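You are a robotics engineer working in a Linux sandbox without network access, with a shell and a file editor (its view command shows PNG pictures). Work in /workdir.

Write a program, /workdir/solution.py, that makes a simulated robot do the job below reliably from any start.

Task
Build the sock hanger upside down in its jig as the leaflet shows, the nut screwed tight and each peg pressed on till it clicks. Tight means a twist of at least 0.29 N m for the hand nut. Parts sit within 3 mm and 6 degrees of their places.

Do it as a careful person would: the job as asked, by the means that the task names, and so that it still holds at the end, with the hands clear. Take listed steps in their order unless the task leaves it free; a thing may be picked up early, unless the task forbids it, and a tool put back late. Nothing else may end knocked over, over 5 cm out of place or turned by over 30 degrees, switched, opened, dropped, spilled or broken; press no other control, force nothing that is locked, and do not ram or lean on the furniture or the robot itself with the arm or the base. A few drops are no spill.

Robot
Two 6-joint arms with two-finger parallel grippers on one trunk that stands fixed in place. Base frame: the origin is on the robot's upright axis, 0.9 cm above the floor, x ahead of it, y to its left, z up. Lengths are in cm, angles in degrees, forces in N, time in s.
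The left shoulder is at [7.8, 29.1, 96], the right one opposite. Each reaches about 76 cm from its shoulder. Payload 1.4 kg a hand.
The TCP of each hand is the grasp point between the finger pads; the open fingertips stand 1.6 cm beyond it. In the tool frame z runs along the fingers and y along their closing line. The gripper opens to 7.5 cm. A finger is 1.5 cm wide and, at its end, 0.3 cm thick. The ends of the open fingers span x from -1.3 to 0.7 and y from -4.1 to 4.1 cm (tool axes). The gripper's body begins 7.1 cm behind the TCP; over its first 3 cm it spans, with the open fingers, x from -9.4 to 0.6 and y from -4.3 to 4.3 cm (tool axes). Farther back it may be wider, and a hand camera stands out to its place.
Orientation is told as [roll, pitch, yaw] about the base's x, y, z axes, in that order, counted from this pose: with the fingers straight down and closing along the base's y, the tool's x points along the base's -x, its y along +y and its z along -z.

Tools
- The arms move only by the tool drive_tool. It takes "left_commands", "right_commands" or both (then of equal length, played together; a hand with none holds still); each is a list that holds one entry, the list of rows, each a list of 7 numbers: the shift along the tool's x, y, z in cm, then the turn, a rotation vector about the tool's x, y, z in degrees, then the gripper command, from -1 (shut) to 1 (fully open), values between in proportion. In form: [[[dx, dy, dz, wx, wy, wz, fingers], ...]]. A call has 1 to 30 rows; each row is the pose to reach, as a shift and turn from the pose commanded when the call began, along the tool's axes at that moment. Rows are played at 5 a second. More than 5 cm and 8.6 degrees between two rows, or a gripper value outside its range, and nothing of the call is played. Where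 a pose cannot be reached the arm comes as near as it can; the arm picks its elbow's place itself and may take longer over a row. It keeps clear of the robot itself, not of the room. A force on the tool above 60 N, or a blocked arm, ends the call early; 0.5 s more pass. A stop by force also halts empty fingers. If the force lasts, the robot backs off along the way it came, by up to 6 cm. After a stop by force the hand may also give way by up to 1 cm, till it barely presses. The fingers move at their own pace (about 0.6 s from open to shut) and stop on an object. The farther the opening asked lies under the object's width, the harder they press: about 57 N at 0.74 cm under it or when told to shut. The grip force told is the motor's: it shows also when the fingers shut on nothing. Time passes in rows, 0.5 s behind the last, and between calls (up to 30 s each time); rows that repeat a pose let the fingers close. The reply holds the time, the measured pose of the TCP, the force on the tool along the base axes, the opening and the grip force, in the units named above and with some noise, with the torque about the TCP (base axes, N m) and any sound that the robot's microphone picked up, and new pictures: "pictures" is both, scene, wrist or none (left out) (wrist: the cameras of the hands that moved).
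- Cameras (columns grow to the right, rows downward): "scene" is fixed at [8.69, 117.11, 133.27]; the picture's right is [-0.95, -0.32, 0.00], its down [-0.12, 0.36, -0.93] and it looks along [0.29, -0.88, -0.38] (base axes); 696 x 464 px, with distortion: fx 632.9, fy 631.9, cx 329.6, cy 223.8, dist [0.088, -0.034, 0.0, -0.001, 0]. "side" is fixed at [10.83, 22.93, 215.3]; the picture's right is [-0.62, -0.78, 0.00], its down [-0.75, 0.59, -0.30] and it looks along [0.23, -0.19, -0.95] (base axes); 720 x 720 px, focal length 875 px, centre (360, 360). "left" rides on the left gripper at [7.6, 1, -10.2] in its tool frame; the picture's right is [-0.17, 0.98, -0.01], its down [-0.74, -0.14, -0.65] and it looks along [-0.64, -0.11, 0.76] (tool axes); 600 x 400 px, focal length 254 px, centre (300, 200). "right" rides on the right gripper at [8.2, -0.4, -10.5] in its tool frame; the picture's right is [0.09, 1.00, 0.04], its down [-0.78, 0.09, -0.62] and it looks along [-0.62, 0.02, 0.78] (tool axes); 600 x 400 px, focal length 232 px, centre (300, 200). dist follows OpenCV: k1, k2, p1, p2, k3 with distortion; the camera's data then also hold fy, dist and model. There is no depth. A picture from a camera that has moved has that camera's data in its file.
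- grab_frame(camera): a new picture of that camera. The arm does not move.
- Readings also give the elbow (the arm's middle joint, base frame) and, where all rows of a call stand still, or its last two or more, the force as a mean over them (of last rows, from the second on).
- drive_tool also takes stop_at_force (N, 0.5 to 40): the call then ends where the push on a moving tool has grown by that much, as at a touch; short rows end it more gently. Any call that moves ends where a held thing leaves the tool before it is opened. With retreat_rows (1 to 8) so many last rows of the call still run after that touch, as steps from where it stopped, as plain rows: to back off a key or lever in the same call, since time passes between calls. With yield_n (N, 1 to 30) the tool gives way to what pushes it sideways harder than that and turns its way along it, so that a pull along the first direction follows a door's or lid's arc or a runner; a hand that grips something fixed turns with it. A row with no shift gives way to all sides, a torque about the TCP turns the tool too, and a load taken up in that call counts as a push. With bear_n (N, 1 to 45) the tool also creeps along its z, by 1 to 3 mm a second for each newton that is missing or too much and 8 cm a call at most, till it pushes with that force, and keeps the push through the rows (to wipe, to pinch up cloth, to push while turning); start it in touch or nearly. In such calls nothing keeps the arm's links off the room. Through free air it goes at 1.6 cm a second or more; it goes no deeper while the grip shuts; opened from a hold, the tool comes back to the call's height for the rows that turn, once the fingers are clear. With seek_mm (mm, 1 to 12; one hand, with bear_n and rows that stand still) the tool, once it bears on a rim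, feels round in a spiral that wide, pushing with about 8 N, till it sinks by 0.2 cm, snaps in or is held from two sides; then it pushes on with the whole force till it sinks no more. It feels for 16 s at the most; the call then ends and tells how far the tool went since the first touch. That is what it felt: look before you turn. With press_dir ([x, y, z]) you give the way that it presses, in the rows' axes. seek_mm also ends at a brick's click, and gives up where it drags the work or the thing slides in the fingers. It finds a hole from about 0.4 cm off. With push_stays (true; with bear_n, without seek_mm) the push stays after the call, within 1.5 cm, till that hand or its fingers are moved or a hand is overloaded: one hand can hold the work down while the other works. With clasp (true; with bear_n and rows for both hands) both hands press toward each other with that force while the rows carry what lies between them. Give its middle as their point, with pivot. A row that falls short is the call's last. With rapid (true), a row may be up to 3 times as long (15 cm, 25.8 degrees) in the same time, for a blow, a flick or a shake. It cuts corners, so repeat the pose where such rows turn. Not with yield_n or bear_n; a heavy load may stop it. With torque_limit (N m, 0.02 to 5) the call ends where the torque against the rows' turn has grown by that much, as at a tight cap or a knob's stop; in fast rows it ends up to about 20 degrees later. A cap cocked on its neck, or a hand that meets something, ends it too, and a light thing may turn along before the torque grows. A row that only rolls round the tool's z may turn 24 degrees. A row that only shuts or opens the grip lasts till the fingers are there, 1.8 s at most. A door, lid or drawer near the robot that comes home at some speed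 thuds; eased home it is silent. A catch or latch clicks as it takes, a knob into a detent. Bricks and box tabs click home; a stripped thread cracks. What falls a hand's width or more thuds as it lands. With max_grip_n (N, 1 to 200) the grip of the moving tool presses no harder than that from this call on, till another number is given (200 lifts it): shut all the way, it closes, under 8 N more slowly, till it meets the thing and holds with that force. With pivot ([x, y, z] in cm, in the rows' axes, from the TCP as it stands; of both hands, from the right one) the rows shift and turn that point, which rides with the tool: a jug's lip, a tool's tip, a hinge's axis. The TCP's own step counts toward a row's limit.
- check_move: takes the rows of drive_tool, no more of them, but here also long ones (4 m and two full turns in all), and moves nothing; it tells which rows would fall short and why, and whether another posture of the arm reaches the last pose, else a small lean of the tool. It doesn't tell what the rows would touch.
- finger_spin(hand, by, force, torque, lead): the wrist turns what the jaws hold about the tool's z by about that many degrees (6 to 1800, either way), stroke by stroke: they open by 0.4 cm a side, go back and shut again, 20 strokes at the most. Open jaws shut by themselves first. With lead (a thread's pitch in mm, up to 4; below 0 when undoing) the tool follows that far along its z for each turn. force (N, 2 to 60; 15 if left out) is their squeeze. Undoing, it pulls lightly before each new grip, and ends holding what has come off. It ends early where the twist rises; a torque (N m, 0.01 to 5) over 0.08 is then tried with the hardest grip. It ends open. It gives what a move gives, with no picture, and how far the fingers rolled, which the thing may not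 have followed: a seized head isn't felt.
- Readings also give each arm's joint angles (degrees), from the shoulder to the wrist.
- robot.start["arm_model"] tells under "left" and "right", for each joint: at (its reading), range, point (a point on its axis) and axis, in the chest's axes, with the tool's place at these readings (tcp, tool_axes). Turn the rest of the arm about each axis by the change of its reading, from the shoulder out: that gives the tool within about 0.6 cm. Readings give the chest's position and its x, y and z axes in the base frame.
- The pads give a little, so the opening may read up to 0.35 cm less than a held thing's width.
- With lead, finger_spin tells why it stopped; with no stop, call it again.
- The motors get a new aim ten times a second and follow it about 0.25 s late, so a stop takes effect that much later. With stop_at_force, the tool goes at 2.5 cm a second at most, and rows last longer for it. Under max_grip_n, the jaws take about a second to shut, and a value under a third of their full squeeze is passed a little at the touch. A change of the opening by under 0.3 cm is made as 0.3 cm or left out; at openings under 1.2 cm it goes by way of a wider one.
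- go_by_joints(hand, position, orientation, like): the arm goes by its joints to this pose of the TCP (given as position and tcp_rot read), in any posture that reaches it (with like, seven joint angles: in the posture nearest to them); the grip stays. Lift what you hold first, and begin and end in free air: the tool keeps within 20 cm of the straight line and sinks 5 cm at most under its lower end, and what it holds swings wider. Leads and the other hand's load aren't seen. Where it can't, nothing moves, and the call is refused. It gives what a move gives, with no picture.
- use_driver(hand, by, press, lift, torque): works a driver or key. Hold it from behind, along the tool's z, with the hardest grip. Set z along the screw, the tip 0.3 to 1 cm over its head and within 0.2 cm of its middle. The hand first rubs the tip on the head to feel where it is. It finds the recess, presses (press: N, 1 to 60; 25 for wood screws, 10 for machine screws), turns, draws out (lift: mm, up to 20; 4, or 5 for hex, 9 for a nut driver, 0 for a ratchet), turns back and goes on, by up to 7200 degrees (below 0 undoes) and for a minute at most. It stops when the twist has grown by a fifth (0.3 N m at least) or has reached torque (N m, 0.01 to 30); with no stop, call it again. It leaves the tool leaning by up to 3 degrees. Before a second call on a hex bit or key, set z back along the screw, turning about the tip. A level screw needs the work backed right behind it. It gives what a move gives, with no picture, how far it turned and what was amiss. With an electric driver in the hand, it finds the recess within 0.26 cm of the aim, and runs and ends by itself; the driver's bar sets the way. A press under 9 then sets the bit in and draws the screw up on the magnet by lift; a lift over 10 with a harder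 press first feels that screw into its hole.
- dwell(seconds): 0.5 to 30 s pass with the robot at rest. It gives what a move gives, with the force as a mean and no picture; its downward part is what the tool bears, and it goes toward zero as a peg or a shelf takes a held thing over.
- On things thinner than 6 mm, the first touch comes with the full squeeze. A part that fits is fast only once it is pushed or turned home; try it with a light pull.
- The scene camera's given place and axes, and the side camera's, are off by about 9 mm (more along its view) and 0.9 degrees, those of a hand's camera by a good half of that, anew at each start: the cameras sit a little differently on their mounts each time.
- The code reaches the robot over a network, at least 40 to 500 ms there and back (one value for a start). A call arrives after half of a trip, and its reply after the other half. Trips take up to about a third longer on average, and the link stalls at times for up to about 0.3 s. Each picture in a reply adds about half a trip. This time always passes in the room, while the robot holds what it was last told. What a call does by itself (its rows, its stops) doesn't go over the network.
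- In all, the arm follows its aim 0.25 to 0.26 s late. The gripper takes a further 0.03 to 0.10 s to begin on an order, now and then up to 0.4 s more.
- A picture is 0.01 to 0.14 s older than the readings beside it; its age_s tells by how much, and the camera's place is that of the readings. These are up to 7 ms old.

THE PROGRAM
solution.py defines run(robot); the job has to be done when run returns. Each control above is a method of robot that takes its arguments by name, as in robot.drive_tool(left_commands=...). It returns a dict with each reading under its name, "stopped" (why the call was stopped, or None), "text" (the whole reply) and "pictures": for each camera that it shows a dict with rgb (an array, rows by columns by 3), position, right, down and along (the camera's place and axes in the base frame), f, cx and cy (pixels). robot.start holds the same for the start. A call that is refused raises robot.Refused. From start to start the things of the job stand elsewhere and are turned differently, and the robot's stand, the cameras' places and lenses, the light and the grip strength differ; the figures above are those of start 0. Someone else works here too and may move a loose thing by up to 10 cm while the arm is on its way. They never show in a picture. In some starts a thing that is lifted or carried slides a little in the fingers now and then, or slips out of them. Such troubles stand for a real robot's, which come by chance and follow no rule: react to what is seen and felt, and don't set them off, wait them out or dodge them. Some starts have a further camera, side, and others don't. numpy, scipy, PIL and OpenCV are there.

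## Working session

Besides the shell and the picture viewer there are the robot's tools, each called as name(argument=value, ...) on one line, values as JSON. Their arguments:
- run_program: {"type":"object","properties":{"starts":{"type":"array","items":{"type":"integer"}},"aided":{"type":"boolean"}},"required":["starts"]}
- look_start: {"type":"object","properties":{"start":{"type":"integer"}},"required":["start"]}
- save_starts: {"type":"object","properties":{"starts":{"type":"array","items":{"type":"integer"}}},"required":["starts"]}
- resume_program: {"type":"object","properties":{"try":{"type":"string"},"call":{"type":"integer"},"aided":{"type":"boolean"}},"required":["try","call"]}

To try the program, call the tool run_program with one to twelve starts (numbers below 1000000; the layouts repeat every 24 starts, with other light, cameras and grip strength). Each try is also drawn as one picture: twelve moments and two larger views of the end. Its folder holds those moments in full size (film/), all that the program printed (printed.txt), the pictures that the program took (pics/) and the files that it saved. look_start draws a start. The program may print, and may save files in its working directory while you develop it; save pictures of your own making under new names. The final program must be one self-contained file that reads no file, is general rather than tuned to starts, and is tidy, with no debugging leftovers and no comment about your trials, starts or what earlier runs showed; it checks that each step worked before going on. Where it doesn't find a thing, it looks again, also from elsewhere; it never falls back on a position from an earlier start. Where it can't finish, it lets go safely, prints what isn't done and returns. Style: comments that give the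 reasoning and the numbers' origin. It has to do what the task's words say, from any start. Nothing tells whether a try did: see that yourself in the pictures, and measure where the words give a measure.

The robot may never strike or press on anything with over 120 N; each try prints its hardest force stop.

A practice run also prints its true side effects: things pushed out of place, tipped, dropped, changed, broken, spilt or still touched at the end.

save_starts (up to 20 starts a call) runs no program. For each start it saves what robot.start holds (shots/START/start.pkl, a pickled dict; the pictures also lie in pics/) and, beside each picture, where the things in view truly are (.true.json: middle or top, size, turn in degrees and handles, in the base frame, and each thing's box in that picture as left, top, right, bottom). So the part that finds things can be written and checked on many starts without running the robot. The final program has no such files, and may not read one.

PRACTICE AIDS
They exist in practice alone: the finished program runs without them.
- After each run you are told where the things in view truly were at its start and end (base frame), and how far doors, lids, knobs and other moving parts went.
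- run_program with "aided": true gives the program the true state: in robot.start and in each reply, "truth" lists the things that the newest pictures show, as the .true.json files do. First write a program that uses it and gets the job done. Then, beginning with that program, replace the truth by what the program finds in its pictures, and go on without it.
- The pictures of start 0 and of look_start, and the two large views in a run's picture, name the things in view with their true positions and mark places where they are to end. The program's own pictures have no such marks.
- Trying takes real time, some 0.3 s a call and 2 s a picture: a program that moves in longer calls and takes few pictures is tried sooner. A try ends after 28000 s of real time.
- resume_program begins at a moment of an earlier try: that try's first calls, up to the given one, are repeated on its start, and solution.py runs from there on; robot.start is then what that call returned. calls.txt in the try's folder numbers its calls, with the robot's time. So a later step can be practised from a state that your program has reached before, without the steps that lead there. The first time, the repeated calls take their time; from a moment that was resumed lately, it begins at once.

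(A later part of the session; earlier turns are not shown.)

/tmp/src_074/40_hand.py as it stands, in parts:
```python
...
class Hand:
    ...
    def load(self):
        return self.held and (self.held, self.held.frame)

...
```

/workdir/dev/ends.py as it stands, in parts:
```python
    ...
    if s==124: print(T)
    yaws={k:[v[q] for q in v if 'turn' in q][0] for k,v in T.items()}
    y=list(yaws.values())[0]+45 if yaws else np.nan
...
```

```bash
cd /workdir; cat src/68_fasten.py | grep -v '#DBG'; sed -n '/def let_go/,/def lay_down/p' src/65_handling.py
```

```text
# ---------------------------------------------------------------------------
# Fastening: the nut's thread and the pegs' snaps
# ---------------------------------------------------------------------------

class Fastener(Handler):
    # In N cm: what the task asks, and what is aimed at, since the reading scatters. Once the nut is down, a step
    # of 14 degrees adds 10 to 30, and the thread bears over 140.
    ASKED, TIGHT = 29, 62
    tight_fit = True  # of the pegs, till one has snapped home under a light push

    def grips_on(self, seat, low, high, width):
        """The ways to grip a round part on its seat: a hand, a grasp, and its longest clockwise run of yaws."""
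        grips, middle = [], seat.pose(self.scale)[:3, 3]
        for tilt, hand in itertools.product((0, 12, 24, 34, 42, 49, 56), self.hands):
            if grips and tilt > max(grips[0][1].tilt, 42):  # leaning farther than needed weakens the push
                break
            grasp, runs = Grasp(0, low, high, 0, tilt, width, 0), [[]]
            for yaw in range(180, -180, -7):
                tool = pose(middle, turn(Z * yaw)) @ grasp.tool
                links = hand.model.links_for(np.array([tool, nudged(tool, Z * 4.5)]))
                if joint_room(links).min() > 4 and self.cost_at(hand, links[0], width + SPARE, self.obstacles(hand, seat.part)) < 3:
                    runs[-1].append(yaw)
                else:
                    runs.append([])
            if any(runs):
                grips.append((hand, grasp, max(runs, key=len)))
        if not grips:
            raise Setback(f"no hand reaches the {seat.part.kind}")
        return grips

    def watch(self, hand, seat):
        """See how far down a part on its seat has come, and how a peg leans; tells whether it showed."""
        self.estimator.loosen(seat.part, doubt((0.02, 0.02, 0.15), 3 if seat.part.kind == "peg" else 0.2))
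        self.rattle(3)
        return self.look(hand, [self.jig, self.hub, seat.base, seat.part])[-1]

    def tighten(self, seat):
        """Screw the nut down stroke by stroke. The tool has to lean to reach it, so it swings about the screw."""
        nut = seat.part
        hand, grasp, yaws = max(self.grips_on(seat, 0.4, 1.3, 2 * NUT_RADIUS), key=lambda grip: len(grip[2]) - 8 * grip[1].cost)
        opening = grasp.width * self.scale + 1.5 * SPARE

        def path(angles, rise):
            return [hand.model.links_for(pose(nut.position + Z * rise, turn(Z * yaw)) @ grasp.tool) for yaw in angles]

        self.travel(hand, path(yaws, 3.5)[0], opening, picture=True)
        # The wrist feels this share of the twist, on top of what it reads at each step while the nut runs freely.
        share, idle, strains = math.cos(grasp.tilt * RAD), np.full(len(yaws[2::2]), 15.0), []
        for _ in range(11 * 360 // (7 * len(yaws))):  # the thread is about eight turns long
            self.watch(hand, seat)
            tool = pose(nut.position, turn(Z * yaws[0])) @ grasp.tool
            hand.settle(tool, within=0.16)
            self.shut(hand, nut, grasp, tool)
            felt = hand.wring(path(yaws[2::2], -0.1), idle + share * self.TIGHT)
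            hand.grip(opening)
            strains += [twist for twist in (felt - idle) / share if twist > self.ASKED]
            idle = np.fmin(idle, felt + 3)
            # Slippery pads slide round the nut before the aim is reached: a dozen steps above what is asked will do.
            if len(strains) > 12 or max(strains, default=0) > self.TIGHT:
                for arm in (part for part in self.hanger if part.kind == "arm"):  # the disc drags them round, up to the ribs
                    self.estimator.loosen_together([arm], apply(arm.pose, self.hole(arm)), doubt(0.03, (0.2, 0.2, 1)))
                hand.move(nudged(hand.model.pose, Z * 3.5), picture=True)
                self.watch(hand, seat)
                return self.miss(nut, seat)[2] < 0.4
            hand.follow(path(yaws[2 * np.isfinite(felt).sum()::-1], 0.2), picture=True)
        return False

    def click(self, hand, peg, leans=(0,)):
        """Press a peg that stands on its stud, harder each time, till it snaps home; tells whether it did."""
        joints, start, foot = hand.model.joints, hand.model.pose, peg.position
        # Push fits take up to 38 N, and about four fifths of the commanded force get past the joints' friction.
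        pushes = [(force, hand.strongest_push(foot, force, leans)) for force in np.geomspace(9, 50, 16)]
        with contextlib.suppress(Setback):
            for force, offset in pushes:
                if hand.heard_snap:
                    self.tight_fit = force > 24
                if offset is None or hand.heard_snap or hand.strayed or norm((hand.model.pose - start)[:3, 3]) > 3.5:
                    break
                hand.play([joints + offset])
                hand.strayed = force > 14 and hand.reply[hand.side + "_force"][2] < force / 2  # the robot has dropped the command
        return hand.heard_snap

    def drag(self, leg):
        """How far the held peg has drawn its stud along, if the hanger shows tipped and turned that way."""
        peg, base = leg.part, leg.seat.base
        to_base, to_stud = carried(base.position, self.hub.position), carried(peg.position, base.position)[:3]
        play = to_base @ doubt((0.1, 0.1, 0.5), (2, 2, 4)) @ to_base.T
        guess = play @ to_stud.T @ np.linalg.solve(to_stud @ play @ to_stud.T + 0.2**2 * np.eye(3), self.miss(peg, leg.seat) - Z * 0.5)
        fit = self.fit(leg.hand, leg.hand.picture(), base, play, guess)
        return to_stud @ fit.change[:6] * (fit.support > 0.7)

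    def clings(self, leg):
        """Whether the held peg stays on its stud when it is lifted a little and drawn aside, with about 4 N.

        The hub's seat is 8 mm deep, so the hanger can't come far along; the soft arm gives way instead.
        """
        hand, peg = leg.hand, leg.part
        hand.relax()
        hand.lift(peg.position, 0.65)
        step = np.eye(6)[0] * 1.6 / norm((peg.position - MOUNT[hand.side])[:2]) / RAD
        step = min(step, -step, key=lambda step: self.cost_at(hand, hand.model.links + step, hand.gap, self.obstacles(hand)))
        for _ in range(2):  # one that stands as high as the stud's top may be held there by friction: draw again
            hand.jog(step)
            miss = self.sight(leg) - self.drag(leg)
            if norm(miss[:2]) > 0.7 or not 0.8 < miss[2] < 2:
                break
        return norm(miss[:2]) < 0.7 and miss[2] < 2

    def plug(self, leg):
        """Get the held peg onto its stud and press it; tells whether it has clicked.

        The socket grips the stud at once, the harder the deeper, and short of the click it stands 3 to 7 mm high.
        A loose fit shows that it has found the stud by giving way to 8 N, a tight one only to the full push,
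        or by not lifting off.
        """
        hand, peg, landed = leg.hand, leg.part, None
        hand.heard_snap = False

        def sunk(miss, low, high):
            return norm(miss[:2]) < 0.5 and low < miss[2] < high

        def pressed(low, high):
            if self.click(hand, peg):
                return True
            hand.relax()
            miss = self.sight(leg)
            return sunk(miss, low, high)

        def stuck():
            if hand.heard_snap or not self.clings(leg):
                return hand.heard_snap
            hand.move(landed, free=False)
            self.rattle(5)
            return True

        try:
            for level, top in self.landings(leg, 0.14):
                landed = hand.model.pose
                promising = level + 0.1 if self.tight_fit else max(top, level) - 0.15
                found = not hand.heard_snap and level > -0.25 and sunk(self.push(leg, 8, 2.5), -0.25, promising)
                if found and pressed(top - STUD_HEIGHT * self.scale + 0.28, max(top - 0.4, level - 0.25)):
                    break
                if stuck() and pressed(-0.25, top - 0.1):
                    break
        except Setback:
            if landed is None or not stuck():  # or else the hanger would be carried off
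                raise
            self.click(hand, peg)
        return hand.heard_snap

    def set_upright(self, hand, seat):
        """A peg can lean on its stud by 7 degrees, and stays so: while it is gripped, turn it upright over the stud's middle."""
        peg = seat.part
        for _ in range(3):
            self.watch(hand, seat)
            aside = self.miss(peg, seat) * (1, 1, 0)
            if angle_between(peg.pose[:3, 2], Z) < 2 and norm(aside) < 0.15:
                break
            upright = pose(peg.position - aside, turn(swing(peg.pose[:3, 2], Z)) @ peg.pose[:3, :3])
            tool, peg.frame = upright @ inverse(peg.pose) @ hand.model.pose, upright
            hand.move(tool, free=False)
            hand.settle(tool, within=0.12)

    def press_home(self, seat):
        """A level tool presses with only 20 N; for more, grip the peg anew from above, with the fingertips on its socket."""
        peg = seat.part

        def cost(grasp, yaw, yaws):
            # Pads that meet its flat sides 15 to 35 degrees askew twist and tip it; on its jaws' backs they slide.
            askew = abs(angle_gap(2 * yaw, 2 * heading(peg.pose[:3, 0]))) / 2
            cramped = 1 / len(yaws) + abs(yaw - np.mean(yaws)) / 400
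            return grasp.cost + cramped + np.interp(askew, (0, 8, 20, 42, 65, 90), (0, 0.1, 1, 0.3, 0.3, 0.8))

        grips = [(hand, grasp, yaw, yaws) for hand, grasp, yaws in self.grips_on(seat, 1.5, 4.2, 2 * PEG_RADIUS) for yaw in yaws]
        hand, grasp, yaw, _ = min(grips, key=lambda grip: cost(*grip[1:]))
        opening = grasp.width * self.scale + 2 * SPARE

        def tool(rise):
            return pose(peg.position, turn(swing(Z, peg.pose[:3, 2])) @ turn(Z * yaw)) @ pose(Z * rise) @ grasp.tool

        self.travel(hand, hand.model.links_for(tool(5.5)), opening, picture=True)
        self.watch(hand, seat)
        hand.settle(tool(4.5), within=0.3)
        hand.settle(tool(0), within=0.16)
        self.shut(hand, peg, grasp, tool(0))
        if hand.gap < 1.2 * self.scale:  # its flat sides lie on the pads
            side = hand.model.pose[:3, 1] * np.sign(hand.model.pose[:3, 1] @ peg.pose[:3, 1])
            peg.frame = nudged(peg.pose, 0, swing(peg.pose[:3, 1], side))
        self.set_upright(hand, seat)
        hand.heard_snap = False
        seat.fast = self.click(hand, peg, range(0, 25, 3))
        hand.relax()
        hand.grip(opening)
        hand.move(nudged(hand.model.pose, Z * 5.5), picture=True)
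        return self.watch(hand, seat) and norm(self.miss(peg, seat)) < 0.15 or hand.heard_snap
    def let_go(self, hand, seat=None):
        """Take the push off, open the fingers and rise clear; the part stays where it is, or settles on its seat."""
        part = hand.held
        hand.relax()
        part.frame, part.holder, hand.held = part.pose, None, None
        self.estimator.put(part, doubt(0.2, 3))
        if seat:
            goal = seat.pose(self.scale)
            axes = goal[:3, :3] if part.kind == "arm" else turn(swing(part.pose[:3, 2], Z)) @ part.pose[:3, :3]
            rise = 0 if seat.fast else {"nut": 0.85, "peg": 0.6}[part.kind]  # till it is screwed on, or has clicked
            part.frame, part.mounted, seat.part = pose(goal[:3, 3] + Z * rise, axes), True, part
            slack = doubt((0.05, 0.05, 0.05 if seat.fast else 0.3), (0.5, 0.5, 5 if part.kind == "peg" else 1))
            self.estimator.put(part, slack, seat.base)
        hand.grip(hand.gap + SPARE)
        if part.kind == "tipped arm":  # the lower finger has to come out from under it
            hand.move(hand.model.pose @ pose(-Z * 2), free=False)
        hand.move(nudged(hand.model.pose, Z * 3.5), picture=True)

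    def lay_down(self, hand, tool):
```

```bash
cd /workdir; python - <<'E'
import json
j=json.load(open('shots/124/pics/000_scene.true.json'))
print([t for t in (j if isinstance(j,list) else j['things']) if 'hub' in t['name'] or 'jig' in t['name']])
print([t['name'] for t in (j if isinstance(j,list) else j['things'])])
E
sed -i "s/yaws={k:\[v\[q\] for q in v if 'turn' in q\]\[0\] for k,v in T.items()}/yaws={k:v[q] for k,v in T.items() for q in v if q in('turn','yaw','turn_deg','yaw_deg')}/" dev/ends.py; python dev/ends.py
```

```text
[{'name': 'hanger hub', 'centre': [40.0, 0.8, 79.2], 'size': [9.1, 9.1, 9.3], 'yaw': -93.0, 'tilt': 0, 'foot_top_z': [74.5, 83.9], 'box': [263, 223, 311, 265]}]
['hanger arm', 'hanger arm', 'hanger arm', 'hanger arm', 'clamp disc', 'swivel peg', 'swivel peg', 'swivel peg', 'swivel peg', 'swivel peg', 'swivel peg', 'swivel peg', 'swivel peg', 'hand nut', 'swivel peg', 'hanger hub']
92 {} mid off mm [nan nan nan nan] yaw [nan nan nan nan] blue off mm [nan nan nan nan]
93 {'hanger hub': -100.0} mid off mm [-0.   2.5  0.3  2.9] yaw [ 0.  3. -1.  2.] blue off mm [-0.8  6.5  5.4 -0.3]
94 {'hanger hub': -96.0} mid off mm [3.6 3.  2.9 2.3] yaw [3. 2. 3. 2.] blue off mm [3.6 5.7 5.1 7.8]
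95 {'hanger hub': -104.0} mid off mm [-2.9  0.2 -1.  -1. ] yaw [-3.  0.  0. -1.] blue off mm [ 0.2 -5.3  0.5 -2.1]
104 {} mid off mm [nan nan nan nan] yaw [nan nan nan nan] blue off mm [nan nan nan nan]
105 {'hanger hub': -79.0} mid off mm [-0.1 -3.4 -2.5  0.9] yaw [ 0. -3. -2.  1.] blue off mm [-4.9 -0.3  1.8 -5.9]
106 {'hanger hub': -88.0} mid off mm [-2.  -1.2  0.2 -0.6] yaw [-2. -1.  0.  0.] blue off mm [-1.2 -1.8  0.3 -3.3]
107 {'hanger hub': -88.0} mid off mm [-3.6 -0.5 -2.6 -3.6] yaw [-3. -1. -2. -3.] blue off mm [-5.6 -7.7 -3.9 -1.8]
108 {'hanger hub': -102.0} mid off mm [ 1.4  0.1 -0.9 -0.5] yaw [ 0. -1. -1.  0.] blue off mm [-2.1  1.6 -0.9 -1.1]
{'hanger hub': {'name': 'hanger hub', 'centre': [40.0, 0.8, 79.2], 'size': [9.1, 9.1, 9.3], 'yaw': -93.0, 'tilt': 0, 'foot_top_z': [74.5, 83.9], 'box': [233, 161, 299, 216]}}
124 {'hanger hub': -93.0} mid off mm [ 1.3  1.6 -0.5 -2.9] yaw [ 1.  2.  0. -3.] blue off mm [ 0.4  3.2 -5.6  2.3]
```

```bash
cd /workdir; ls runs/*/*.pkl | tail -30 | tr '\n' ' '; echo; sed -n 55,123p src/90_dbg.py; grep -n "DBG" src/70_job.py; for d in runs/05[0-8]*; do echo -n "$d $(grep -c TRUE-est $d/dbg.txt 2>/dev/null) | "; done
```

```text
runs/060_start85/ready0.pkl runs/060_start85/ready1.pkl runs/060_start85/ready2.pkl runs/060_start85/ready3.pkl runs/060_start85/stock.pkl runs/061_start21/ready0.pkl runs/061_start21/ready1.pkl runs/061_start21/ready2.pkl runs/061_start21/ready3.pkl runs/061_start21/ready4.pkl runs/061_start21/stock.pkl runs/061_start85/ready0.pkl runs/061_start85/ready1.pkl runs/061_start85/ready2.pkl runs/061_start85/ready3.pkl runs/061_start85/stock.pkl runs/063_start84/dark0.5.pkl runs/064_start84/dark0.5.pkl runs/065_start84/dark0.5.pkl runs/067_start100/ready.pkl runs/067_start100/stock.pkl runs/067_start100/teal1.0.pkl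 runs/067_start100/teal2.0.pkl runs/067_start100/teal3.0.pkl runs/067_start100/teal4.0.pkl runs/067_start69/stock.pkl runs/069_start100/after.pkl runs/069_start100/before.pkl runs/069_start100/stock.pkl runs/070_start69/ready.pkl 

NAMES = {'tipped arm': 'hanger arm', 'tipped nut': 'hand nut'} | dict(arm='hanger arm', disc='clamp disc', nut='hand nut', peg='swivel peg', hub='hanger hub', board='pin board')
MIDS = {'tipped arm': 0.75, 'tipped nut': 1.3} | dict(arm=1.02, disc=0.41, nut=1.27, peg=2.68, hub=-1.63, board=0.8)


def truth_of(thing, scale, frame=None):
    if not DBG['truth'] or thing.kind not in NAMES: return ''
    frame = thing.pose if frame is None else frame
    c = apply(frame, Z * MIDS[thing.kind] * scale)
    L = [t for t in DBG['truth'] if t['name'] == NAMES[thing.kind]]
    if not L: return ''
    t = min(L, key=lambda t: norm(t['centre'] - c))
    return 'TRUE-est %s tilt %s/%.0f yaw %s/%.0f foot %s' % (t['centre'] - c, t['tilt'], angle_between(frame[:3, 2], Z), t['yaw'], heading(frame[:3, 0]), t['foot_top_z'])


def log_lead(hand, went, step):
    if DBG['on']: print(hand.side, *np.concatenate([hand.model.joints, hand.aim - hand.model.joints, went, step]).round(2), file=open('lead.txt', 'a'))


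def checkpoint(W, name, *more):
    rb = W.hands[0].robot
    if not DBG['on']: return
    for h in W.hands: h.robot = None
    tr, W.troubles = W.troubles, None
    import types
    m = sys.modules.setdefault(Thing.__module__, types.ModuleType(Thing.__module__))
    for k, v in globals().items():
        if isinstance(v, type) and v.__module__ == Thing.__module__: setattr(m, k, v)
    pickle.dump((W, *more), open(name + '.pkl', 'wb')); dbg("SAVED", name, "clock", DBG["clock"])
    if W.seats.get('yellow'): dbg('LEANS', [(t['tilt'], round(t['centre'][0]), round(t['centre'][1])) for t in DBG['truth'] or () if t['name'] == 'swivel peg' and t['centre'][2] > W.table + 8])
    for h in W.hands: h.robot = rb
    W.troubles = tr


def restore(robot, path):
    import types
    m = sys.modules.setdefault(Thing.__module__, types.ModuleType(Thing.__module__))
    for k, v in globals().items():
        if isinstance(v, type) and v.__module__ == Thing.__module__: setattr(m, k, v)
    W, *more = pickle.load(open(path, 'rb'))
    for h in W.hands: h.robot = robot; h.__dict__.setdefault('heard_snap', False)
    if not W.seats: W.mark_ground()
    W.shelf.shape = SHELF
    W.troubles = (Setback, robot.Refused) if robot else (Setback,); W.planner = Raker(W); W.__dict__.setdefault('ready', set()); W.__dict__.setdefault('strokes_left', 50)
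    for m, seats in W.seats.items():
        for s in seats: s.__dict__.setdefault('fast', bool(s.part) and m in ('teal', 'orange')); s.__dict__.setdefault('tried', False)
    return (W, *more)




def lean_of(thing, scale):
    if not DBG['truth']: return ''
    c = apply(thing.pose, Z * MIDS['peg'] * scale)
    L = [t for t in DBG['truth'] if t['name'] == NAMES['peg']]
    if not L: return ''
    t = min(L, key=lambda t: norm(t['centre'] - c))
    return 'LEAN %s yaw %s at %s est %s' % (t['tilt'], t['yaw'], t['centre'], (thing.pose[:2, 2] / RAD).round(1))


def final_truth(robot):
    seen = {}
    for cam in ('scene', 'side'):
        try:
            for t in robot.grab_frame(camera=cam).get('truth') or ():
                seen[tuple(t['centre'])] = t
        except Exception: pass
    for n in ('swivel peg', 'hanger arm', 'clamp disc', 'hand nut', 'hanger hub'):
        dbg('FINAL', n, [(t.get('tilt'), *t['centre']) for t in seen.values() if t['name'] == n])
41:            dbg("  CONFIRM", "%.2f/%.2f %.2f/%.2f shift %.2f" % (there.support, free.support, there.merit, free.merit, shift), truth_of(part, self.scale))  #DBG
120:        if hemmed_in: dbg("CLEAR?", part.material, part.position, later and round(later.risk, 1), now and round(now.risk, 1))  #DBG
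172:        checkpoint(self, material + str(sum(bool(seat.part) + bool(seat.fast) for seat in seats) / 2))  #DBG
201:                dbg("SETBACK", setback); DBG["setbacks"] += 1; assert DBG["setbacks"] < DBG["most"]  #DBG
231:        import traceback; traceback.print_exc(file=sys.stdout)  #DBG
236:        import traceback; traceback.print_exc(file=sys.stdout)  #DBG
237:    final_truth(robot)  #DBG
238:    flush_pic()  #DBG
runs/050_start62  | runs/051_start61 212 | runs/051_start62 152 | runs/051_start65 175 | runs/051_start66 156 | runs/051_start72 183 | runs/051_start73 172 | runs/051_start74 161 | runs/051_start75 141 | runs/052_start66 180 | runs/052_start76 158 | runs/052_start77 131 | runs/052_start78 188 | runs/052_start79 153 | runs/052_start80 171 | runs/052_start81 162 | runs/052_start82 168 | runs/052_start83 168 | runs/052_start84 167 | runs/053_start84 2 | runs/054_start83 2 | runs/055_start83 2 | runs/056_start83 71 | runs/057_start84 4 | runs/058_start84 100 | 
```

```bash
cd /workdir; grep -v '#DBG' src/40_hand.py | sed -n '/^class Hand/,$p'; grep -v '#DBG' src/35_estimator.py | sed -n '/^class Estimator/,$p'
```

```text
class Hand:
    OPEN = 7.5
    # Measured on the robot: a joint trails its command by about this much before friction lets it
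    # move, downward and upward, and this is its stiffness in N cm per degree.
    LEAD = np.array([[-0.4, -1.8, -1.2, -1.4, -1.0, -0.95], [0.35, 1.35, 0.95, 1.2, 1.05, 0.9]])
    STIFFNESS = np.array([80, 80, 80, 10, 10, 10]) * 100 * RAD
    PULSE_GAIN = np.array([0.25, 0.5, 0.5, 0.38, 0.28, 0.38])  # the share of a one-row pulse, beyond the lead, that it follows
    PULSE_SCATTER = np.array([0.09, 0.25, 0.25, 0.14, 0.08, 0.1])
    FINGER_POINTS = finger_points()
    SWIVEL_MOTOR = np.vstack([circle(3.1, out, sides=12) for out in np.linspace(3, 8.5, 5)])  # along the fifth joint's axis

    def __init__(self, robot, side, estimator):
        self.robot, self.side, self.estimator = robot, side, estimator
        view = robot.start["pictures"][side]
        u, _, v = np.linalg.svd(np.transpose([view["right"], view["down"], view["along"]]))
        self.model = estimator.add_arm(side, inverse(tool_reading(robot.start, side)) @ pose(view["position"], u @ v))
        self.gains = white_balance(view["rgb"])
        self.fingers = Thing("fingers", fingers_at(self.OPEN), "dark", pose(), self.model, False)
        self.palm = Thing("palm", PALM, "dark", pose(), self.model, False)
        self.body = body_points(self.model.bracket)
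        self.park = np.array([60 if side == "left" else -60, -12, 14, 80, 0, 0.0])  # folded, out to its side
        self.berth = Thing("berth", PALM, "dark", chain(side, self.park)[0], scales=False)
        self.friction, self.opening = self.LEAD.copy(), self.OPEN
        self.held = self.source = None  # the part in its fingers, and where that lay
        self.strayed = self.heard_snap = False
        self.threshold = 1.2 * self.LEAD  # the pulse that just moves a joint
        self.read(robot.start)
        self.aim = self.model.joints.copy()

    @property
    def parked(self):
        return np.abs(self.model.links - self.park).max() < 8

    @property
    def load(self):
        return self.held and (self.held, self.held.frame)

    @property
    def lead(self):
        return self.lead_at(self.model.joints)

    def lead_at(self, joints):
        """The shoulder's friction grows with its load, that is, with how far out the wrist stands."""
        reach = max(norm((chain(self.side, joints)[1][4] - MOUNT[self.side])[:2]), 22)
        return self.friction + np.outer((-0.042, 0.027), np.eye(6)[1]) * (reach - 40)

    def learn(self, moved, share):
        """Correct the leads by how far the joints trail that have just moved up (1) or down (-1), unless one is held back."""
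        excess = (self.aim - self.model.joints - self.lead) * (moved == [[-1], [1]])
        if (excess * moved).max() < 1.0:
            self.friction = np.clip(self.friction + share * np.clip(excess, -0.7, 0.7), self.LEAD - 0.6, self.LEAD + 0.6)

    def read(self, reply):
        self.reply, self.gap = reply, reply[self.side + "_finger_gap"]
        self.heard_snap |= "snap" in reply["text"]
        self.estimator.arm_moved(self.model, solve_joints(self.side, tool_reading(reply, self.side)))
        self.fingers.shape = fingers_at(self.gap)

    def points(self, links, gap):
        """The tool's pose at these joint angles, points on the hand and forearm, and the room each wants."""
        tool, pivots, axes = chain(self.side, links)
        finger = self.FINGER_POINTS + (0, gap / 2, 0, 0)
        local = np.vstack([finger, finger * (1, -1, 1, 1), self.body])
        forearm = (np.linspace(pivots[2], pivots[3], 5)[:, None] + 4 * np.vstack([np.eye(3), -np.eye(3)])).reshape(-1, 3)
        skin = np.vstack([forearm, pivots[4] + self.SWIVEL_MOTOR @ (axes[3], np.cross(axes[4], axes[3]), axes[4])])
        points = apply(self.model.mount, np.vstack([apply(tool, local[:, :3]), skin]))
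        return self.model.mount @ tool, points, np.append(local[:, 3], np.full(len(skin), 1.5))

    def play(self, aims, opening=None, picture=False, pace=1.0, **options):
        """Command a series of motor angles, in rows short enough for the robot."""
        self.opening = self.opening if opening is None else min(opening, self.OPEN)
        steps = []
        for last, aim in zip([self.aim, *aims], aims):
            for count in itertools.count(1):
                between = np.linspace(last, aim, count + 1)
                tools = [chain(self.side, joints)[0] for joints in between]
                moves = [inverse(a) @ b for a, b in zip(tools, tools[1:])]
                if all(norm(m[:3, 3]) < 4.7 * pace and np.trace(m) > 2 + 2 * math.cos(7.8 * pace * RAD) for m in moves):
                    break
            steps += zip(between[1:], tools[1:])
        while steps:
            start, rows = inverse(chain(self.side, self.aim)[0]), []
            while steps and len(rows) < 30 and (not rows or norm(rows[-1][3:6]) < 100):
                self.aim, tool = steps.pop(0)
                move = start @ tool
                rows.append([float(value) for value in (*move[:3, 3], *turn_of(move[:3, :3]), 2 * self.opening / self.OPEN - 1)])
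            if picture and not steps:
                options["pictures"] = "wrist"
            self.read(self.robot.drive_tool(**{self.side + "_commands": [rows]}, **options))
            if self.reply["stopped"] or "out of reach" in self.reply["text"]:
                self.aim, self.strayed = self.model.joints.copy(), True
                raise Setback(f"the {self.side} arm stopped: {self.reply['stopped'] or 'out of reach'}")

    def resync(self):
        """After a stop the commanded pose is unknown; an absolute move to where the hand is makes it known."""
        if self.strayed:
            self.aim, self.strayed = self.model.joints.copy(), False
            with contextlib.suppress(self.robot.Refused):
                self.read(self.robot.go_by_joints(hand=self.side, position=self.reply[self.side + "_position"],
                                                  orientation=self.reply[self.side + "_tcp_rot"]))

    def follow(self, path, share=1.0, free=True, **options):
        """Take the joints along a path of true angles, leading each by what its friction holds back."""
        before = last = self.model.joints
        lead, aims = self.aim - before, []
        for links in path:
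            joints = self.model.joints_for(links)
            step = joints - last
            # A joint that is to rest gets half its lead, so that the motors' noise doesn't shift it.
            lead, former = np.where(np.abs(step) > 0.05, share * np.where(step < 0, *self.lead_at(joints)), lead / 2), lead
            if not aims or np.abs(lead - former).max() > 1.5:
                aims.append(last + 0.8 * lead)
            aims.append(joints + lead)
            last = joints
        aims = list(np.clip(aims, JOINT_MIN, JOINT_MAX))
        final = np.abs(aims[-1] - aims[-2]).max()
        if final > 3:  # slow down at the end, or the arm would coast past
            aims.insert(-1, aims[-1] + (aims[-2] - aims[-1]) / final)
        self.play(aims, **options)
        went = self.model.joints - before
        if free:  # or else what the hand touches has held the joints back too
            self.learn(np.sign(step) * (np.minimum(went * np.sign(step), np.abs(step)) > 0.25), 0.15)

    def move(self, tool, **options):
        """Move the tool straight to a pose."""
        start = self.model.pose
        shift, spin = tool[:3, 3] - start[:3, 3], turn_of(tool[:3, :3] @ start[:3, :3].T)
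        count = int(max(norm(shift) / 2.5, norm(spin) / 7)) + 1
        self.follow([self.model.links_for(nudged(start, shift * k / count, spin * k / count))
                     for k in range(1, count + 1)], **options)

    def settle(self, tool, within, tries=4):
        """Correct by the readings till the fingertips are where the pose puts them; height counts half."""
        weights = np.diag([1, 1, 0.5])
        for _ in range(tries):
            at = apply(self.model.pose, Z)
            miss = weights @ (apply(tool, Z) - at)
            if norm(miss) < within:
                break
            if norm(miss) > 0.7:
                self.move(tool, share=0.9)
            else:
                self.pulse(self.small_step(weights @ jacobian(self.side, self.model.links, at)[:3], miss))

    def small_step(self, effects, miss):
        """A step of the joints that makes up for a miss. Each joint that moves adds scatter, so few are used."""
        options = []
        for used in map(list, itertools.chain(*(itertools.combinations(range(6), n + 1) for n in range(len(miss))))):
            wanted = np.zeros(6)
            wanted[used] = np.linalg.lstsq(np.vstack([effects[:, used], 0.02 * np.eye(len(used))]), np.pad(miss, (0, len(used))), rcond=None)[0]
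            scatter = (self.PULSE_SCATTER * ramp(np.abs(wanted), 0.02, 0.06) + 0.3 * np.abs(wanted)) * norm(effects.T)
            options.append((norm(np.hstack([scatter, 2 * (miss - effects @ wanted), 0.05 * wanted])), wanted))
        wanted = min(options, key=lambda option: option[0])[1]
        return wanted / max(1, norm(wanted))

    def pulse(self, wanted):
        """Make small steps by a short pulse, which the joints follow only in part: that is finer than a steady command."""
        before, way = self.model.joints, ((wanted > 0).astype(int), np.arange(6))
        share = ramp(np.abs(wanted), 0.02, 0.06)
        self.play([before + share * self.threshold[way] + wanted / self.PULSE_GAIN, before + wanted + self.lead.mean(0)])
        short = wanted - (self.model.joints - before)
        self.threshold[way] += share * np.clip(0.4 * short / self.PULSE_GAIN, -0.3, 0.3)
        self.threshold = self.LEAD * np.clip(self.threshold / self.LEAD, 0.6, 2.4)

    def jog(self, step):
        """Turn one joint a little; friction holds the others just where they are."""
        self.play([self.model.joints + step + np.select([step < 0, step > 0], self.lead, self.lead.mean(0))])

    def lift(self, at, rise):
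        """Raise a point a little, by the shoulder alone."""
        self.jog(np.eye(6)[1] * rise / jacobian(self.side, self.model.links, at)[2, 1])
        self.learn(-np.eye(6)[1], 0.5)

    def line_up(self, point, target, within):
        """Bring a point of the tool to where the shoulder alone will let it down on the target."""
        for count in range(10):
            at = apply(self.model.pose, point)
            rates = jacobian(self.side, self.model.links, at)[:3]
            landing = np.eye(3)[:2] - np.outer(rates[:2, 1] / rates[2, 1], Z)
            miss = landing @ (target - at)
            wanted = self.small_step(landing @ rates, miss)
            air = (at - target)[2] + min(rates[2] @ wanted, 0)
            if air < 0.1:
                self.lift(at, 0.3 - air)
            elif norm(miss) > within + 0.003 * count:
                self.pulse(wanted)
            else:
                break

    def shaken(self, aim, strength):
        """Rows that shake the wrist about a command: that frees its friction, so a part can centre itself."""
        return [aim + strength * self.LEAD[1] * (0, 0, 0, pitch, swivel, pitch) for pitch, swivel in
                ((1, 0), (-1, 1), (1, -1), (-1, 1), (0, -1), (0, 0))]

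    def land(self, point, target):
        """Let a point of the tool down by the shoulder, till it bears on the target or has dropped past it."""
        at = apply(self.model.pose, point)
        middle = self.model.joints + self.lead.mean(0)
        down = np.eye(6)[1] * (self.lead[1, 1] + ((target - at)[2] - 0.7) / jacobian(self.side, self.model.links, at)[2, 1])
        # The wrist leans against the landing, but by less than would move it in the air.
        brace = np.clip(self.push_offset(at, -Z * 2), 0.6 * self.lead[0], 0.6 * self.lead[1]) * (0, 0, 0, 1, 1, 1)
        self.play([middle + 0.5 * down, middle + down, middle + down + brace])
        for _ in range(3):  # where friction has held the shoulder back, go on for as long as the point sinks
            height = apply(self.model.pose, point)[2]
            if height > target[2] + 0.12:
                self.play([self.aim + 0.45 * np.eye(6)[1]])
            if apply(self.model.pose, point)[2] > height - 0.05 and height < target[2] + 0.6:
                break

    def sink(self, point, force, depth, strength, rub=0):
        """Push a point of the tool straight down with a light force, shaking the wrist.

        With rub, it first rubs along the closing line with that force, and twists by as many degrees, while the push grows.
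        """
        joints, tool, at = self.model.joints, self.model.pose, apply(self.model.pose, point)
        step = self.model.links_for(nudged(tool, -Z * depth)) - self.model.links
        lead = np.where(step < 0, *self.lead) * ramp(np.abs(step), 0, 0.2) * (0, 1, 1, 0.5, 0, 0)
        down, across = step + lead + self.push_offset(at, -Z * force), self.push_offset(at, tool[:3, 1] * rub)
        twist = self.model.links_for(pose(at, turn(Z * rub)) @ pose(-at) @ tool) - self.model.links
        rubbing = [joints + down * (0.35 + 0.04 * row) + across * math.sin(1.3 * row) + twist * math.sin(0.8 * row) for row in range(16 * (rub > 0))]
        self.play(rubbing + [joints + down] + self.shaken(joints + down, strength), picture=True)

    def push_offset(self, point, force):
        """How far beyond their angles the joints must be commanded to press with a force at a point."""
        return jacobian(self.side, self.model.links, point)[:3].T @ force / RAD / self.STIFFNESS

    def strongest_push(self, point, force, leans):
        """The offsets that press down with a force, or None if the robot would count the arm as blocked.

        It does once a joint trails by 30 degrees or the tool by 40. A push that leans outward bends the soft wrist less.
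        """
        outward, axes = unit((point - MOUNT[self.side]) * (1, 1, 0)), chain(self.side, self.model.links)[2]
        offsets = (self.push_offset(point, force * (outward * math.tan(lean * RAD) - Z)) for lean in leans)
        return next((offset for offset in offsets if np.abs(offset).max() < 29 and norm(offset @ axes) < 40), None)

    def wring(self, path, limits):
        """Turn clockwise step by step, till the twist (N cm) passes that step's limit or the grip slips; gives the twists.

        Only the wrist's last joint is asked: the others' friction is far greater than the twist.
        """
        twists = np.full(len(path), np.nan)
        with contextlib.suppress(Setback):
            for step, links in enumerate(path):
                self.follow([links], free=not np.any(twists > 15))
                twists[step] = (self.STIFFNESS * (self.aim - self.model.joints - self.LEAD[1]))[5]
                if twists[step] > limits[step]:
                    break
        self.relax()
        return twists

    def relax(self):
        """Command the joints to where they are, so that they push no more."""
        self.resync()
        with contextlib.suppress(Setback):
            self.play([self.model.joints + self.lead.mean(0)])
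        self.resync()

    def rest(self):
        """A stop of the other arm sets this one's command to its readings too; so make it that already."""
        self.resync()
        if np.abs(self.aim - self.model.joints).max() > 0.3:
            self.play([self.model.joints])

    def grip(self, opening, picture=False):
        self.play([self.aim] * 2, opening, picture)

    def picture(self):
        data = self.reply["pictures"].get(self.side) or self.robot.grab_frame(camera=self.side)["pictures"][self.side]
        picture = Picture(data, self.gains, self.model)
        picture.hidden = picture.mask([self.fingers, self.palm], 1.0, 3)
        return picture


class Estimator:
    def __init__(self):
        self.scale = 1.0
        self.covariance = np.array([[0.04**2]])  # sizes differ "by some percent"
        self.arms, self.things, self.spare_slots = [], [], []

    def grow(self, deviations):
        first = len(self.covariance)
        self.covariance = np.pad(self.covariance, (0, len(deviations)))
        slot = np.arange(first, first + len(deviations))
        self.covariance[slot, slot] = np.square(deviations)
        return slot

    def add_arm(self, side, camera_on_tool):
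        self.arms.append(ArmModel(side, camera_on_tool, self.grow(ArmModel.DEVIATIONS)))
        return self.arms[-1]

    def arm_moved(self, arm, joints):
        """New readings: the stray errors are forgotten by how far the joints went or turned back."""
        step = joints - arm.joints
        lag = np.clip(arm.lag + step / 0.17, -1, 1)
        kept = np.exp(-np.abs(step) / 3 - np.abs(lag - arm.lag) / 4 - np.abs(step).max() / 20)
        slot = arm.slot[arm.STRAY]
        self.covariance[slot, :] *= kept[:, None]
        self.covariance[:, slot] *= kept
        self.covariance[slot, slot] += (1 - kept**2) * arm.DEVIATIONS[arm.STRAY]**2
        arm.errors[arm.STRAY] *= kept
        # No model is exact, so a little of all else is forgotten too.
        self.covariance[arm.slot, arm.slot] += (1 - kept.min()) * (0.01 * arm.DEVIATIONS)**2
        self.covariance[0, 0] += (1 - kept.min()) * 0.0003**2
        arm.joints, arm.lag = joints, lag
        arm.refresh()

    def put(self, thing, covariance, on=None):
        """Enter a thing anew, with this doubt of its pose on top of the doubt of what it rests on."""
        if thing not in self.things:
            thing.slot = self.spare_slots.pop() if self.spare_slots else self.grow(np.zeros(6))
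            self.things.append(thing)
        self.covariance[thing.slot, :] = self.covariance[:, thing.slot] = 0
        if on is not None:
            link = np.zeros((6, len(self.covariance)))
            link[:, on.slot] = carried(thing.position, on.position)
            link[:3, 0] = (thing.position - on.position) / self.scale * (1 if thing.mounted else Z)
            shared = link @ self.covariance
            self.covariance[thing.slot, :], self.covariance[:, thing.slot] = shared, shared.T
            self.covariance[np.ix_(thing.slot, thing.slot)] = shared @ link.T
        self.loosen(thing, covariance)

    def loosen(self, thing, covariance):
        self.covariance[np.ix_(thing.slot, thing.slot)] += covariance

    def loosen_together(self, things, pivot, covariance):
        slots = np.concatenate([thing.slot for thing in things])
        link = np.vstack([carried(thing.position, pivot) for thing in things])
        self.covariance[np.ix_(slots, slots)] += link @ covariance @ link.T

    def forget(self, thing):
        self.things.remove(thing)
        self.spare_slots.append(thing.slot)
        thing.slot = None

    def link(self, arm, thing):
        """How the errors of the state show as a thing's shift, turn and size before an arm's camera."""
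        out = np.zeros((7, len(self.covariance)))
        at, tool = thing.position, np.kron(np.eye(2), arm.pose[:3, :3])
        out[6, 0] = thing.scales
        out[:6, arm.slot[arm.CAMERA]] = -carried(at, arm.camera[:3, 3]) @ tool
        if thing.slot is not None:
            out[:6, thing.slot] = np.eye(6) if thing.holder is None else np.kron(np.eye(2), thing.holder.pose[:3, :3])
        for model, sign in ((arm, -1), (thing.holder, 1)):
            if model is not None:
                by_joint = jacobian(model.side, model.joints, at) @ model.terms(model.joints, model.lag)
                out[:6, model.slot[model.MOUNT]] += sign * carried(at, MOUNT[model.side])
                out[:6, model.slot[model.JOINTS]] += sign * by_joint
        return out

    def fit(self, arm, picture, thing, others, slack=np.zeros((6, 6)), guess=()):
        """Fit a thing without believing the result yet; slack widens the search, guess shifts its start."""
        picture.pose = arm.camera
        link = self.link(arm, thing)
        prior = link @ self.covariance @ link.T + np.pad(slack, (0, 1))
        eye, sizes = picture.pose[:3, 3], {True: self.scale, False: 1.0}
        middle = apply(thing.pose, thing.shape.middle * sizes[thing.scales]) - eye
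        near = []
        for other in others:
            offset = apply(other.pose, other.shape.middle * sizes[other.scales]) - eye
            foot = middle * np.clip(offset @ middle / (middle @ middle), 0, 1)
            if other is not thing and norm(offset - foot) < 1.1 * (other.shape.radius + thing.shape.radius) + 1:
                near.append(other)
        return Fit(picture, thing, self.scale, prior, near, thing.tints.get(arm.side), guess)

    def believe(self, arm, fit, scatter):
        """The Kalman update with a fit's evidence, in information form; scatter weakens the evidence."""
        thing, link = fit.thing, self.link(arm, fit.thing)
        shared = self.covariance @ link.T
        gain = shared @ np.linalg.inv(scatter * np.eye(7) + fit.information @ link @ shared)
        change = gain @ fit.pull
        self.covariance -= gain @ fit.information @ shared.T
        self.covariance = (self.covariance + self.covariance.T) / 2
        self.scale += change[0]
        for model in self.arms:
            model.errors += change[model.slot]
            model.refresh()
        for other in self.things:
            other.frame = nudged(other.frame, change[other.slot[:3]], change[other.slot[3:]])
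        fit.picture.pose = arm.camera
        if thing.material in COLOURS and len(fit.inside) > 10:
            hue, saturation, _ = hsv(fit.picture.sample(fit.inside[None]))
            usual = COLOURS[thing.material][0]
            seen = np.array([usual + np.median(angle_gap(hue, usual)), np.median(saturation)])
            thing.tints[arm.side] = 0.7 * thing.tints.get(arm.side, seen) + 0.3 * seen
```

```bash
cd /workdir; grep -v '#DBG' src/50_cell.py; grep -v '#DBG' src/55_find.py | sed -n '/def inspect/,/^    def [a-hj-z]/p';  grep -v '#DBG' src/65_handling.py | sed -n '/def shut/,/def take/p;/def miss/,/def thread/p;/def rattle/,/^$/p'
```

```text
# ---------------------------------------------------------------------------
# The workplace: what stands where, keeping that up to date, and moving in it
# ---------------------------------------------------------------------------

CLASH = 100.0  # costs from here on mean too little room


def crowding(room):
    """The cost of passing a thing with this share of the wanted room."""
    return CLASH * (1.4 - room) if room < 0.4 else max(0.0, 1 / room**2 - 0.25)


class Workplace:
    def __init__(self, robot):
        self.estimator = Estimator()
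        self.things = self.estimator.things
        self.hands = [Hand(robot, side, self.estimator) for side in ("left", "right")]
        self.shelf = Thing("shelf", SHELF, "dark", pose(), scales=False)
        self.jig = self.hub = None

    @property
    def scale(self):
        return self.estimator.scale

    @property
    def table(self):
        return self.jig.position[2]

    def middle(self, thing):
        return apply(thing.pose, thing.shape.middle * self.scale)

    def cloud(self, part):
        return apply(part.pose, CLOUDS[part.kind] * self.scale)

    def grounded(self, hand, tools):
        """Poses of a tool, raised or lowered till its load, or else a finger, touches the table."""
        points = np.vstack([apply(hand.held.frame, CLOUDS[hand.held.kind] * self.scale), *hand.fingers.shape.corners])
        tools = tools.copy()
        tools[..., 2, 3] = self.table - (tools[..., 2, :3] @ points.T).min(-1)
        return tools

    def other(self, hand):
        return self.hands[hand is self.hands[0]]

    def screens(self):
        """All that can hide a thing from a camera."""
        return self.things + [self.shelf] + [piece for hand in self.hands for piece in (hand.fingers, hand.palm)]

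    def fit(self, hand, picture, thing, slack=np.zeros((6, 6)), guess=()):
        fit = self.estimator.fit(hand.model, picture, thing, self.screens(), slack, guess)
        return fit

    def track(self, hand, picture, thing, scatter=3, support=0.6):
        """Fit a known thing and believe the fit if it is sound; tells whether it was."""
        fit = self.fit(hand, picture, thing)
        sound = fit.support > support and fit.outline > (50 if fit.shown > 0.2 else 140) and fit.surprise < 6
        if sound:
            self.estimator.believe(hand.model, fit, scatter)
        return sound

    def look(self, hand, things):
        picture = hand.picture()
        return [self.track(hand, picture, thing) for thing in things]

    def calibrate(self, hand):
        """Find a camera's place on its bracket from the fingers, seen wide open and nearly shut."""
        picture = hand.picture()
        fits = [self.fit(hand, picture, hand.fingers, guess=picture.pose[:3, 2] * depth) for depth in np.arange(-1.5, 1.6, 0.5)]
        best = max(fits, key=lambda fit: fit.support)
        if best.support > 0.6:  # weak evidence first: it only brings the guess near enough for the filter to be linear
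            self.estimator.believe(hand.model, best, 30)
        self.track(hand, picture, hand.fingers)
        hand.grip(2.0, picture=True)
        self.look(hand, [hand.fingers])

    def cost_at(self, hand, links, gap, obstacles, load=None, margin=0.0):
        """How tight a posture is among the obstacles; load is a part and its pose in the tool."""
        tool, points, room = hand.points(links, gap)
        if load is not None:
            cloud = apply(tool @ load[1], CLOUDS[load[0].kind] * self.scale)
            points, room = np.vstack([points, cloud]), np.append(room, np.full(len(cloud), 0.4))
        cost = crowding(((points[:, 2] - self.table - margin) / room).min())
        # The robot keeps its fingers 1.1 cm from its shelf, but goes by its motors, which may be a centimetre or two off.
        told = apply(chain(hand.side, hand.model.joints_for(links))[0] @ inverse(tool), points[:2 * len(hand.FINGER_POINTS)])
        cost += 4 * crowding(SHELF.distances(told, 3.2).min() - 1.2)
        for thing in obstacles:
            size = self.scale if thing.scales else 1.0
            extra = margin + {"leaflet": 1.5, "shelf": 1.3, "berth": 10.0}.get(thing.kind, 0.0)  # these are known less well
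            local = apply(inverse(thing.pose), points) / size
            near = norm(local - thing.shape.middle) < thing.shape.radius + 2 * room + extra
            if near.any():
                gaps = thing.shape.distances(local[near], 4 + extra) * size - extra
                loose = thing.kind in PARTS and not thing.mounted
                # A loose part may be brushed, though not trodden on.
                cost += min(crowding((gaps / room[near]).min()), 7 - 40 * min(gaps.min(), 0) if loose else math.inf)
        return cost

    def obstacles(self, hand, but=None):
        return [thing for thing in self.things if thing.holder is None and thing is not but] + [
            self.shelf, self.other(hand).berth]

    def route(self, hand, goal, gap):
        """A path of joint angles from where the hand is to the goal, as low as is clear of everything; and how tight it is."""
        obstacles, start = self.obstacles(hand), hand.model.links
        inside = np.array([JOINT_MIN + 5, JOINT_MAX - 5]) + start - hand.model.joints

        def cost(links, margin=0.0):
            return self.cost_at(hand, links, gap, obstacles, hand.load, margin)

        def climb(links, height, drift):
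            """Joint angles along a straight line up to a height above the table."""
            tool = chain(hand.side, links)[0]
            shift = turn(Z * links[0]) @ (*drift, max(0, self.table + height - tool[2, 3]))
            shares = np.linspace(0, 1, math.ceil(norm(shift) / 3.5) + 1)[1:]
            return [links] + [np.clip(solve_joints(hand.side, nudged(tool, shift * share)), *inside) for share in shares]

        at_start, at_goal = cost(start), cost(goal)
        least, path = 1.3 * CLASH, None
        for drift, height in itertools.product(((0, 0), (-5, 0), (5, 0), (0, 5), (0, -5)), (0, 9, 13, 16, 19, 23, 27)):
            up, down = climb(start, height, drift), climb(goal, height, drift)[::-1]
            count = int((np.abs(down[0] - up[-1]) / (2, 2, 3, 4, 5, 8)).max()) + 2
            # At speed the hand strays from its path by up to 2 cm. Out of a tight place it has to get; into one, it needn't.
            checks = itertools.chain((cost(links, 2.0 if count > 4 else 0.7) for links in np.linspace(up[-1], down[0], count)),
                                     (weight * (cost(links) - end) for weight, end, way in ((1, at_start, up), (2, at_goal, down[::-1]))
                                      for a, b in zip(way, way[1:]) for links in np.linspace(a, b, 4)[1:]))
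            worst = 0.0
            for value in checks:
                worst = max(worst, value)
                if worst >= least:
                    break
            else:
                least, path = worst, up[1:] + down
                if worst < 0.01:
                    break
        if path is None:
            raise Setback(f"no clear way for the {hand.side} arm")
        return path or [goal], least + at_goal / 3

    def travel(self, hand, goal, opening=None, picture=False):
        """Take a hand to these joint angles, after the other one has made room."""
        other = self.other(hand)
        if goal is not hand.park and not other.parked:
            self.travel(other, other.park)
        if goal is not hand.park:
            other.rest()
        hand.resync()
        path, tightness = self.route(hand, goal, hand.gap if opening is None else max(opening, hand.gap))
        hand.follow(path, opening=opening, picture=picture, pace=0.4 if tightness > 1 else 1.0)
        if np.abs(hand.aim - hand.model.joints).max() > 5.5:  # friction alone holds a joint back by up to 3.5 degrees
            raise Setback(f"the {hand.side} arm was held up")


    def inspect(self, target):
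        """Take a close picture of a place, from another side than the last times; gives the hand and the picture."""
        options = []
        around = target + circle(2.2, 0.3, sides=8)
        for hand, swivel, tilt, reach in itertools.product(self.hands, (0, -35, 35, -75, 75, -90, 90), (-15, 0, 15, 30), (20, 25, 32)):
            outward, camera = heading(target - MOUNT[hand.side]), hand.model.camera_on_tool
            axes = tool_axes(outward + swivel, tilt)
            # The place is to show a little above the picture's middle, clear of the fingers.
            eye = target - axes @ camera[:3, :3] @ turn(X * 18) @ Z * reach
            if abs(swivel) == 90:  # with the place at the picture's side, the tool can lean, and the camera gets farther out
                axes = turn(-30 * turn(Z * outward)[:, 1]) @ axes
            links = hand.model.links_for(pose(eye - axes @ camera[:3, 3], axes))
            if joint_room(hand.model.joints_for(links)) > 1:
                cost = reach / 8 + abs(swivel) / 80 + abs(tilt) / 40 + 8 * np.mean(~self.in_sight(eye, around))
                cost += sum(3 * ramp(norm(eye - old), 12, 0) for old in self.eyes[-12:]) + 0.4 * hand.parked
                options.append((cost, hand, links, eye))
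        for _, hand, links, eye in sorted(options, key=lambda option: option[0]):
            if self.cost_at(hand, links, hand.OPEN, self.obstacles(hand), hand.load, 1.5) < 0.5:
                self.eyes.append(eye)
                self.travel(hand, links, None if hand.held else hand.OPEN, picture=True)
                return hand, hand.picture()
        raise Setback("no camera can get near that place")

    def search(self, material, count):
    def shut(self, hand, part, grasp, tool):
        """Shut the fingers on a part, if they have got to their pose, and check that it is between them."""
        if norm((hand.model.pose - tool)[:3, 3]) > 0.55:
            raise Setback(f"the fingers do not get around the {part.kind}")
        hand.grip(0)
        narrower = 0.3 if "arm" in part.kind else 0.75  # an arm that has fallen on its side is 4 mm narrower
        if not max(0.2, grasp.width * self.scale - narrower) < hand.gap < grasp.widest * self.scale:
            self.planner.mistrust[grasp.spot] += 3 * (hand.gap >= grasp.widest * self.scale)
            hand.grip(max(hand.gap, grasp.width * self.scale) + SPARE)
            raise Setback(f"the fingers have missed the {part.kind}")

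    def take(self, hand, part, grasp):
    def miss(self, part, seat):
        return apply(part.pose, self.hole(part)) - apply(seat.pose(self.scale), self.hole(part))

    def rattle(self, amount):
    def rattle(self, amount):
        """The hanger sits loosely in its jig, so it may have shifted as a whole."""
        """The hanger sits loosely in its jig, so it may have shifted as a whole."""
        self.estimator.loosen_together(self.hanger, self.hub.position, amount**2 * doubt((0.02, 0.02, 0.01), (0.05, 0.05, 0.3)))
        self.estimator.loosen_together(self.hanger, self.hub.position, amount**2 * doubt((0.02, 0.02, 0.01), (0.05, 0.05, 0.3)))


    def catch_up(self, hand, arm):
        """If an arm doesn't show where it was, see whether the hanger has turned: the jig leaves it 5 degrees either way."""
        picture, link = hand.picture(), carried(arm.position, self.hub.position)
        if self.fit(hand, picture, arm).support < 0.6:
            play = doubt(0.05, (0.1, 0.1, 3))
            fits = [self.fit(hand, picture, arm, link @ play @ link.T, link[:, 5] * yaw) for yaw in range(-8, 9, 2)]
            best = max(fits, key=lambda fit: fit.merit)
            if best.support > 0.8 and best.outline > 100:
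                self.estimator.loosen_together(self.hanger, self.hub.position, play)
                self.estimator.believe(hand.model, best, 3)

    def sight(self, leg):
        """How far the held part's hole is from its seat, by one picture of both."""
        hand, part, base = leg.hand, leg.part, leg.seat.base
        self.estimator.loosen(part, doubt((0.03, 0.02, 0.03), (0.3, 0.7, 0.3)))
        self.estimator.loosen(base, doubt((0.01, 0.01, 0.005), (0.03, 0.03, 0.1)))
        self.rattle(1)
        picture = hand.picture()
        if not self.track(hand, picture, part, 1):
            self.check_hold(hand)
        self.hanger_seen = any([self.track(hand, picture, thing, 1 if thing is base else 5, 0.45 if thing is self.hub else 0.6)
                                for thing in self.hanger])
        return self.miss(part, leg.seat)

    def landings(self, leg, catch):
        """Set the held part down on its pin, again and again; the hole finds the pin from as far off as catch.

        After each landing near the pin, this gives the part's height over its seat, and the height of the pin's top.
        Resting there, the part's height is known, so one picture tells the miss in both level directions. Each
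        landing that fails rules out a spot, so the aim moves on.
        """
        hand, part = leg.hand, leg.part
        top = PIN_TOPS[part.kind] * self.scale
        self.travel(hand, hand.model.links_for(self.over_seat(leg, top + 2.2)), picture=True)
        self.check_hold(hand)
        self.look(hand, [self.jig])
        self.rattle(2)
        if leg.seat.base.kind == "arm":
            self.catch_up(hand, leg.seat.base)
        self.sight(leg)
        spots = level_grid((0, 0), 0.6, 0.025).reshape(-1, 3)[:, :2]
        untried, aim, slide, levels, bias = np.ones(len(spots)), np.zeros(2), np.zeros(2), [], np.zeros(3)
        for _ in range(6):
            for _ in range(3):
                hand.move(nudged(self.over_seat(leg, top + 0.6), bias), picture=True)
                miss = self.sight(leg)
                if norm((miss - bias)[:2]) < 0.4 and top - 0.3 < miss[2] < top + 1.2:
                    break
            if miss[2] < top - 0.3:  # it doesn't come up, so the pin holds it, wherever the pictures have put that
                self.rattle(10)
                return
            for _ in range(6):
                hole = apply(part.frame, self.hole(part))
                target = apply(leg.seat.pose(self.scale), self.hole(part)) + bias + (*(aim - slide), top)
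                hand.line_up(hole, target, catch / 2)
                hand.land(hole, target)
                miss = self.push(leg, 2, 2)
                if norm(miss[:2]) < 0.5:
                    yield miss[2], top + bias[2]
                if norm(miss[:2]) > 0.7 or not -0.4 < miss[2] - top < 0.8:
                    break
                ray = unit(target - hand.model.camera[:3, 3])
                spread = 0.2**2 * np.outer(ray, ray) + np.diag([0.05, 0.05, 0.08])**2  # a picture tells little of range
                gain = spread[2] / spread[2, 2]
                levels.append(miss[2] - top)
                landed = (miss - gain * levels[-1])[:2]
                slide = np.clip(slide + 0.4 * (landed - aim), -0.2, 0.2)
                bias, spread = gain * max(np.median(levels[-4:]), -0.05), (spread - np.outer(gain, spread[2]))[:2, :2]
                for spot, share in ((landed, 0.8), (aim, 0.25)):
                    untried *= 1 - share * ramp(norm(spots - spot), 1.4 * catch, 0.6 * catch)
                chance = untried * np.exp(-np.sqrt((spots @ np.linalg.inv(spread) * spots).sum(1)))
                aim = spots[ndimage.gaussian_filter(chance.reshape(49, 49), 26 * catch).argmax()]
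                if angle_between(part.pose[:3, 2], Z) > 3.5 or norm((self.miss(part, leg.seat) - miss)[:2]) > 0.6:
                    break
            short = top + 1 - self.miss(part, leg.seat)[2]
            if short > 0:
                hand.move(nudged(hand.model.pose, Z * short))
        raise Setback(f"the {part.kind} did not find its pin")

    def push(self, leg, force, shaking, depth=0.4, rub=0):
        """Push the held part down lightly; gives its miss after that."""
        leg.hand.sink(apply(leg.part.frame, self.hole(leg.part)), force, depth, shaking, rub)
        return self.sight(leg)

    def thread(self, leg):
```

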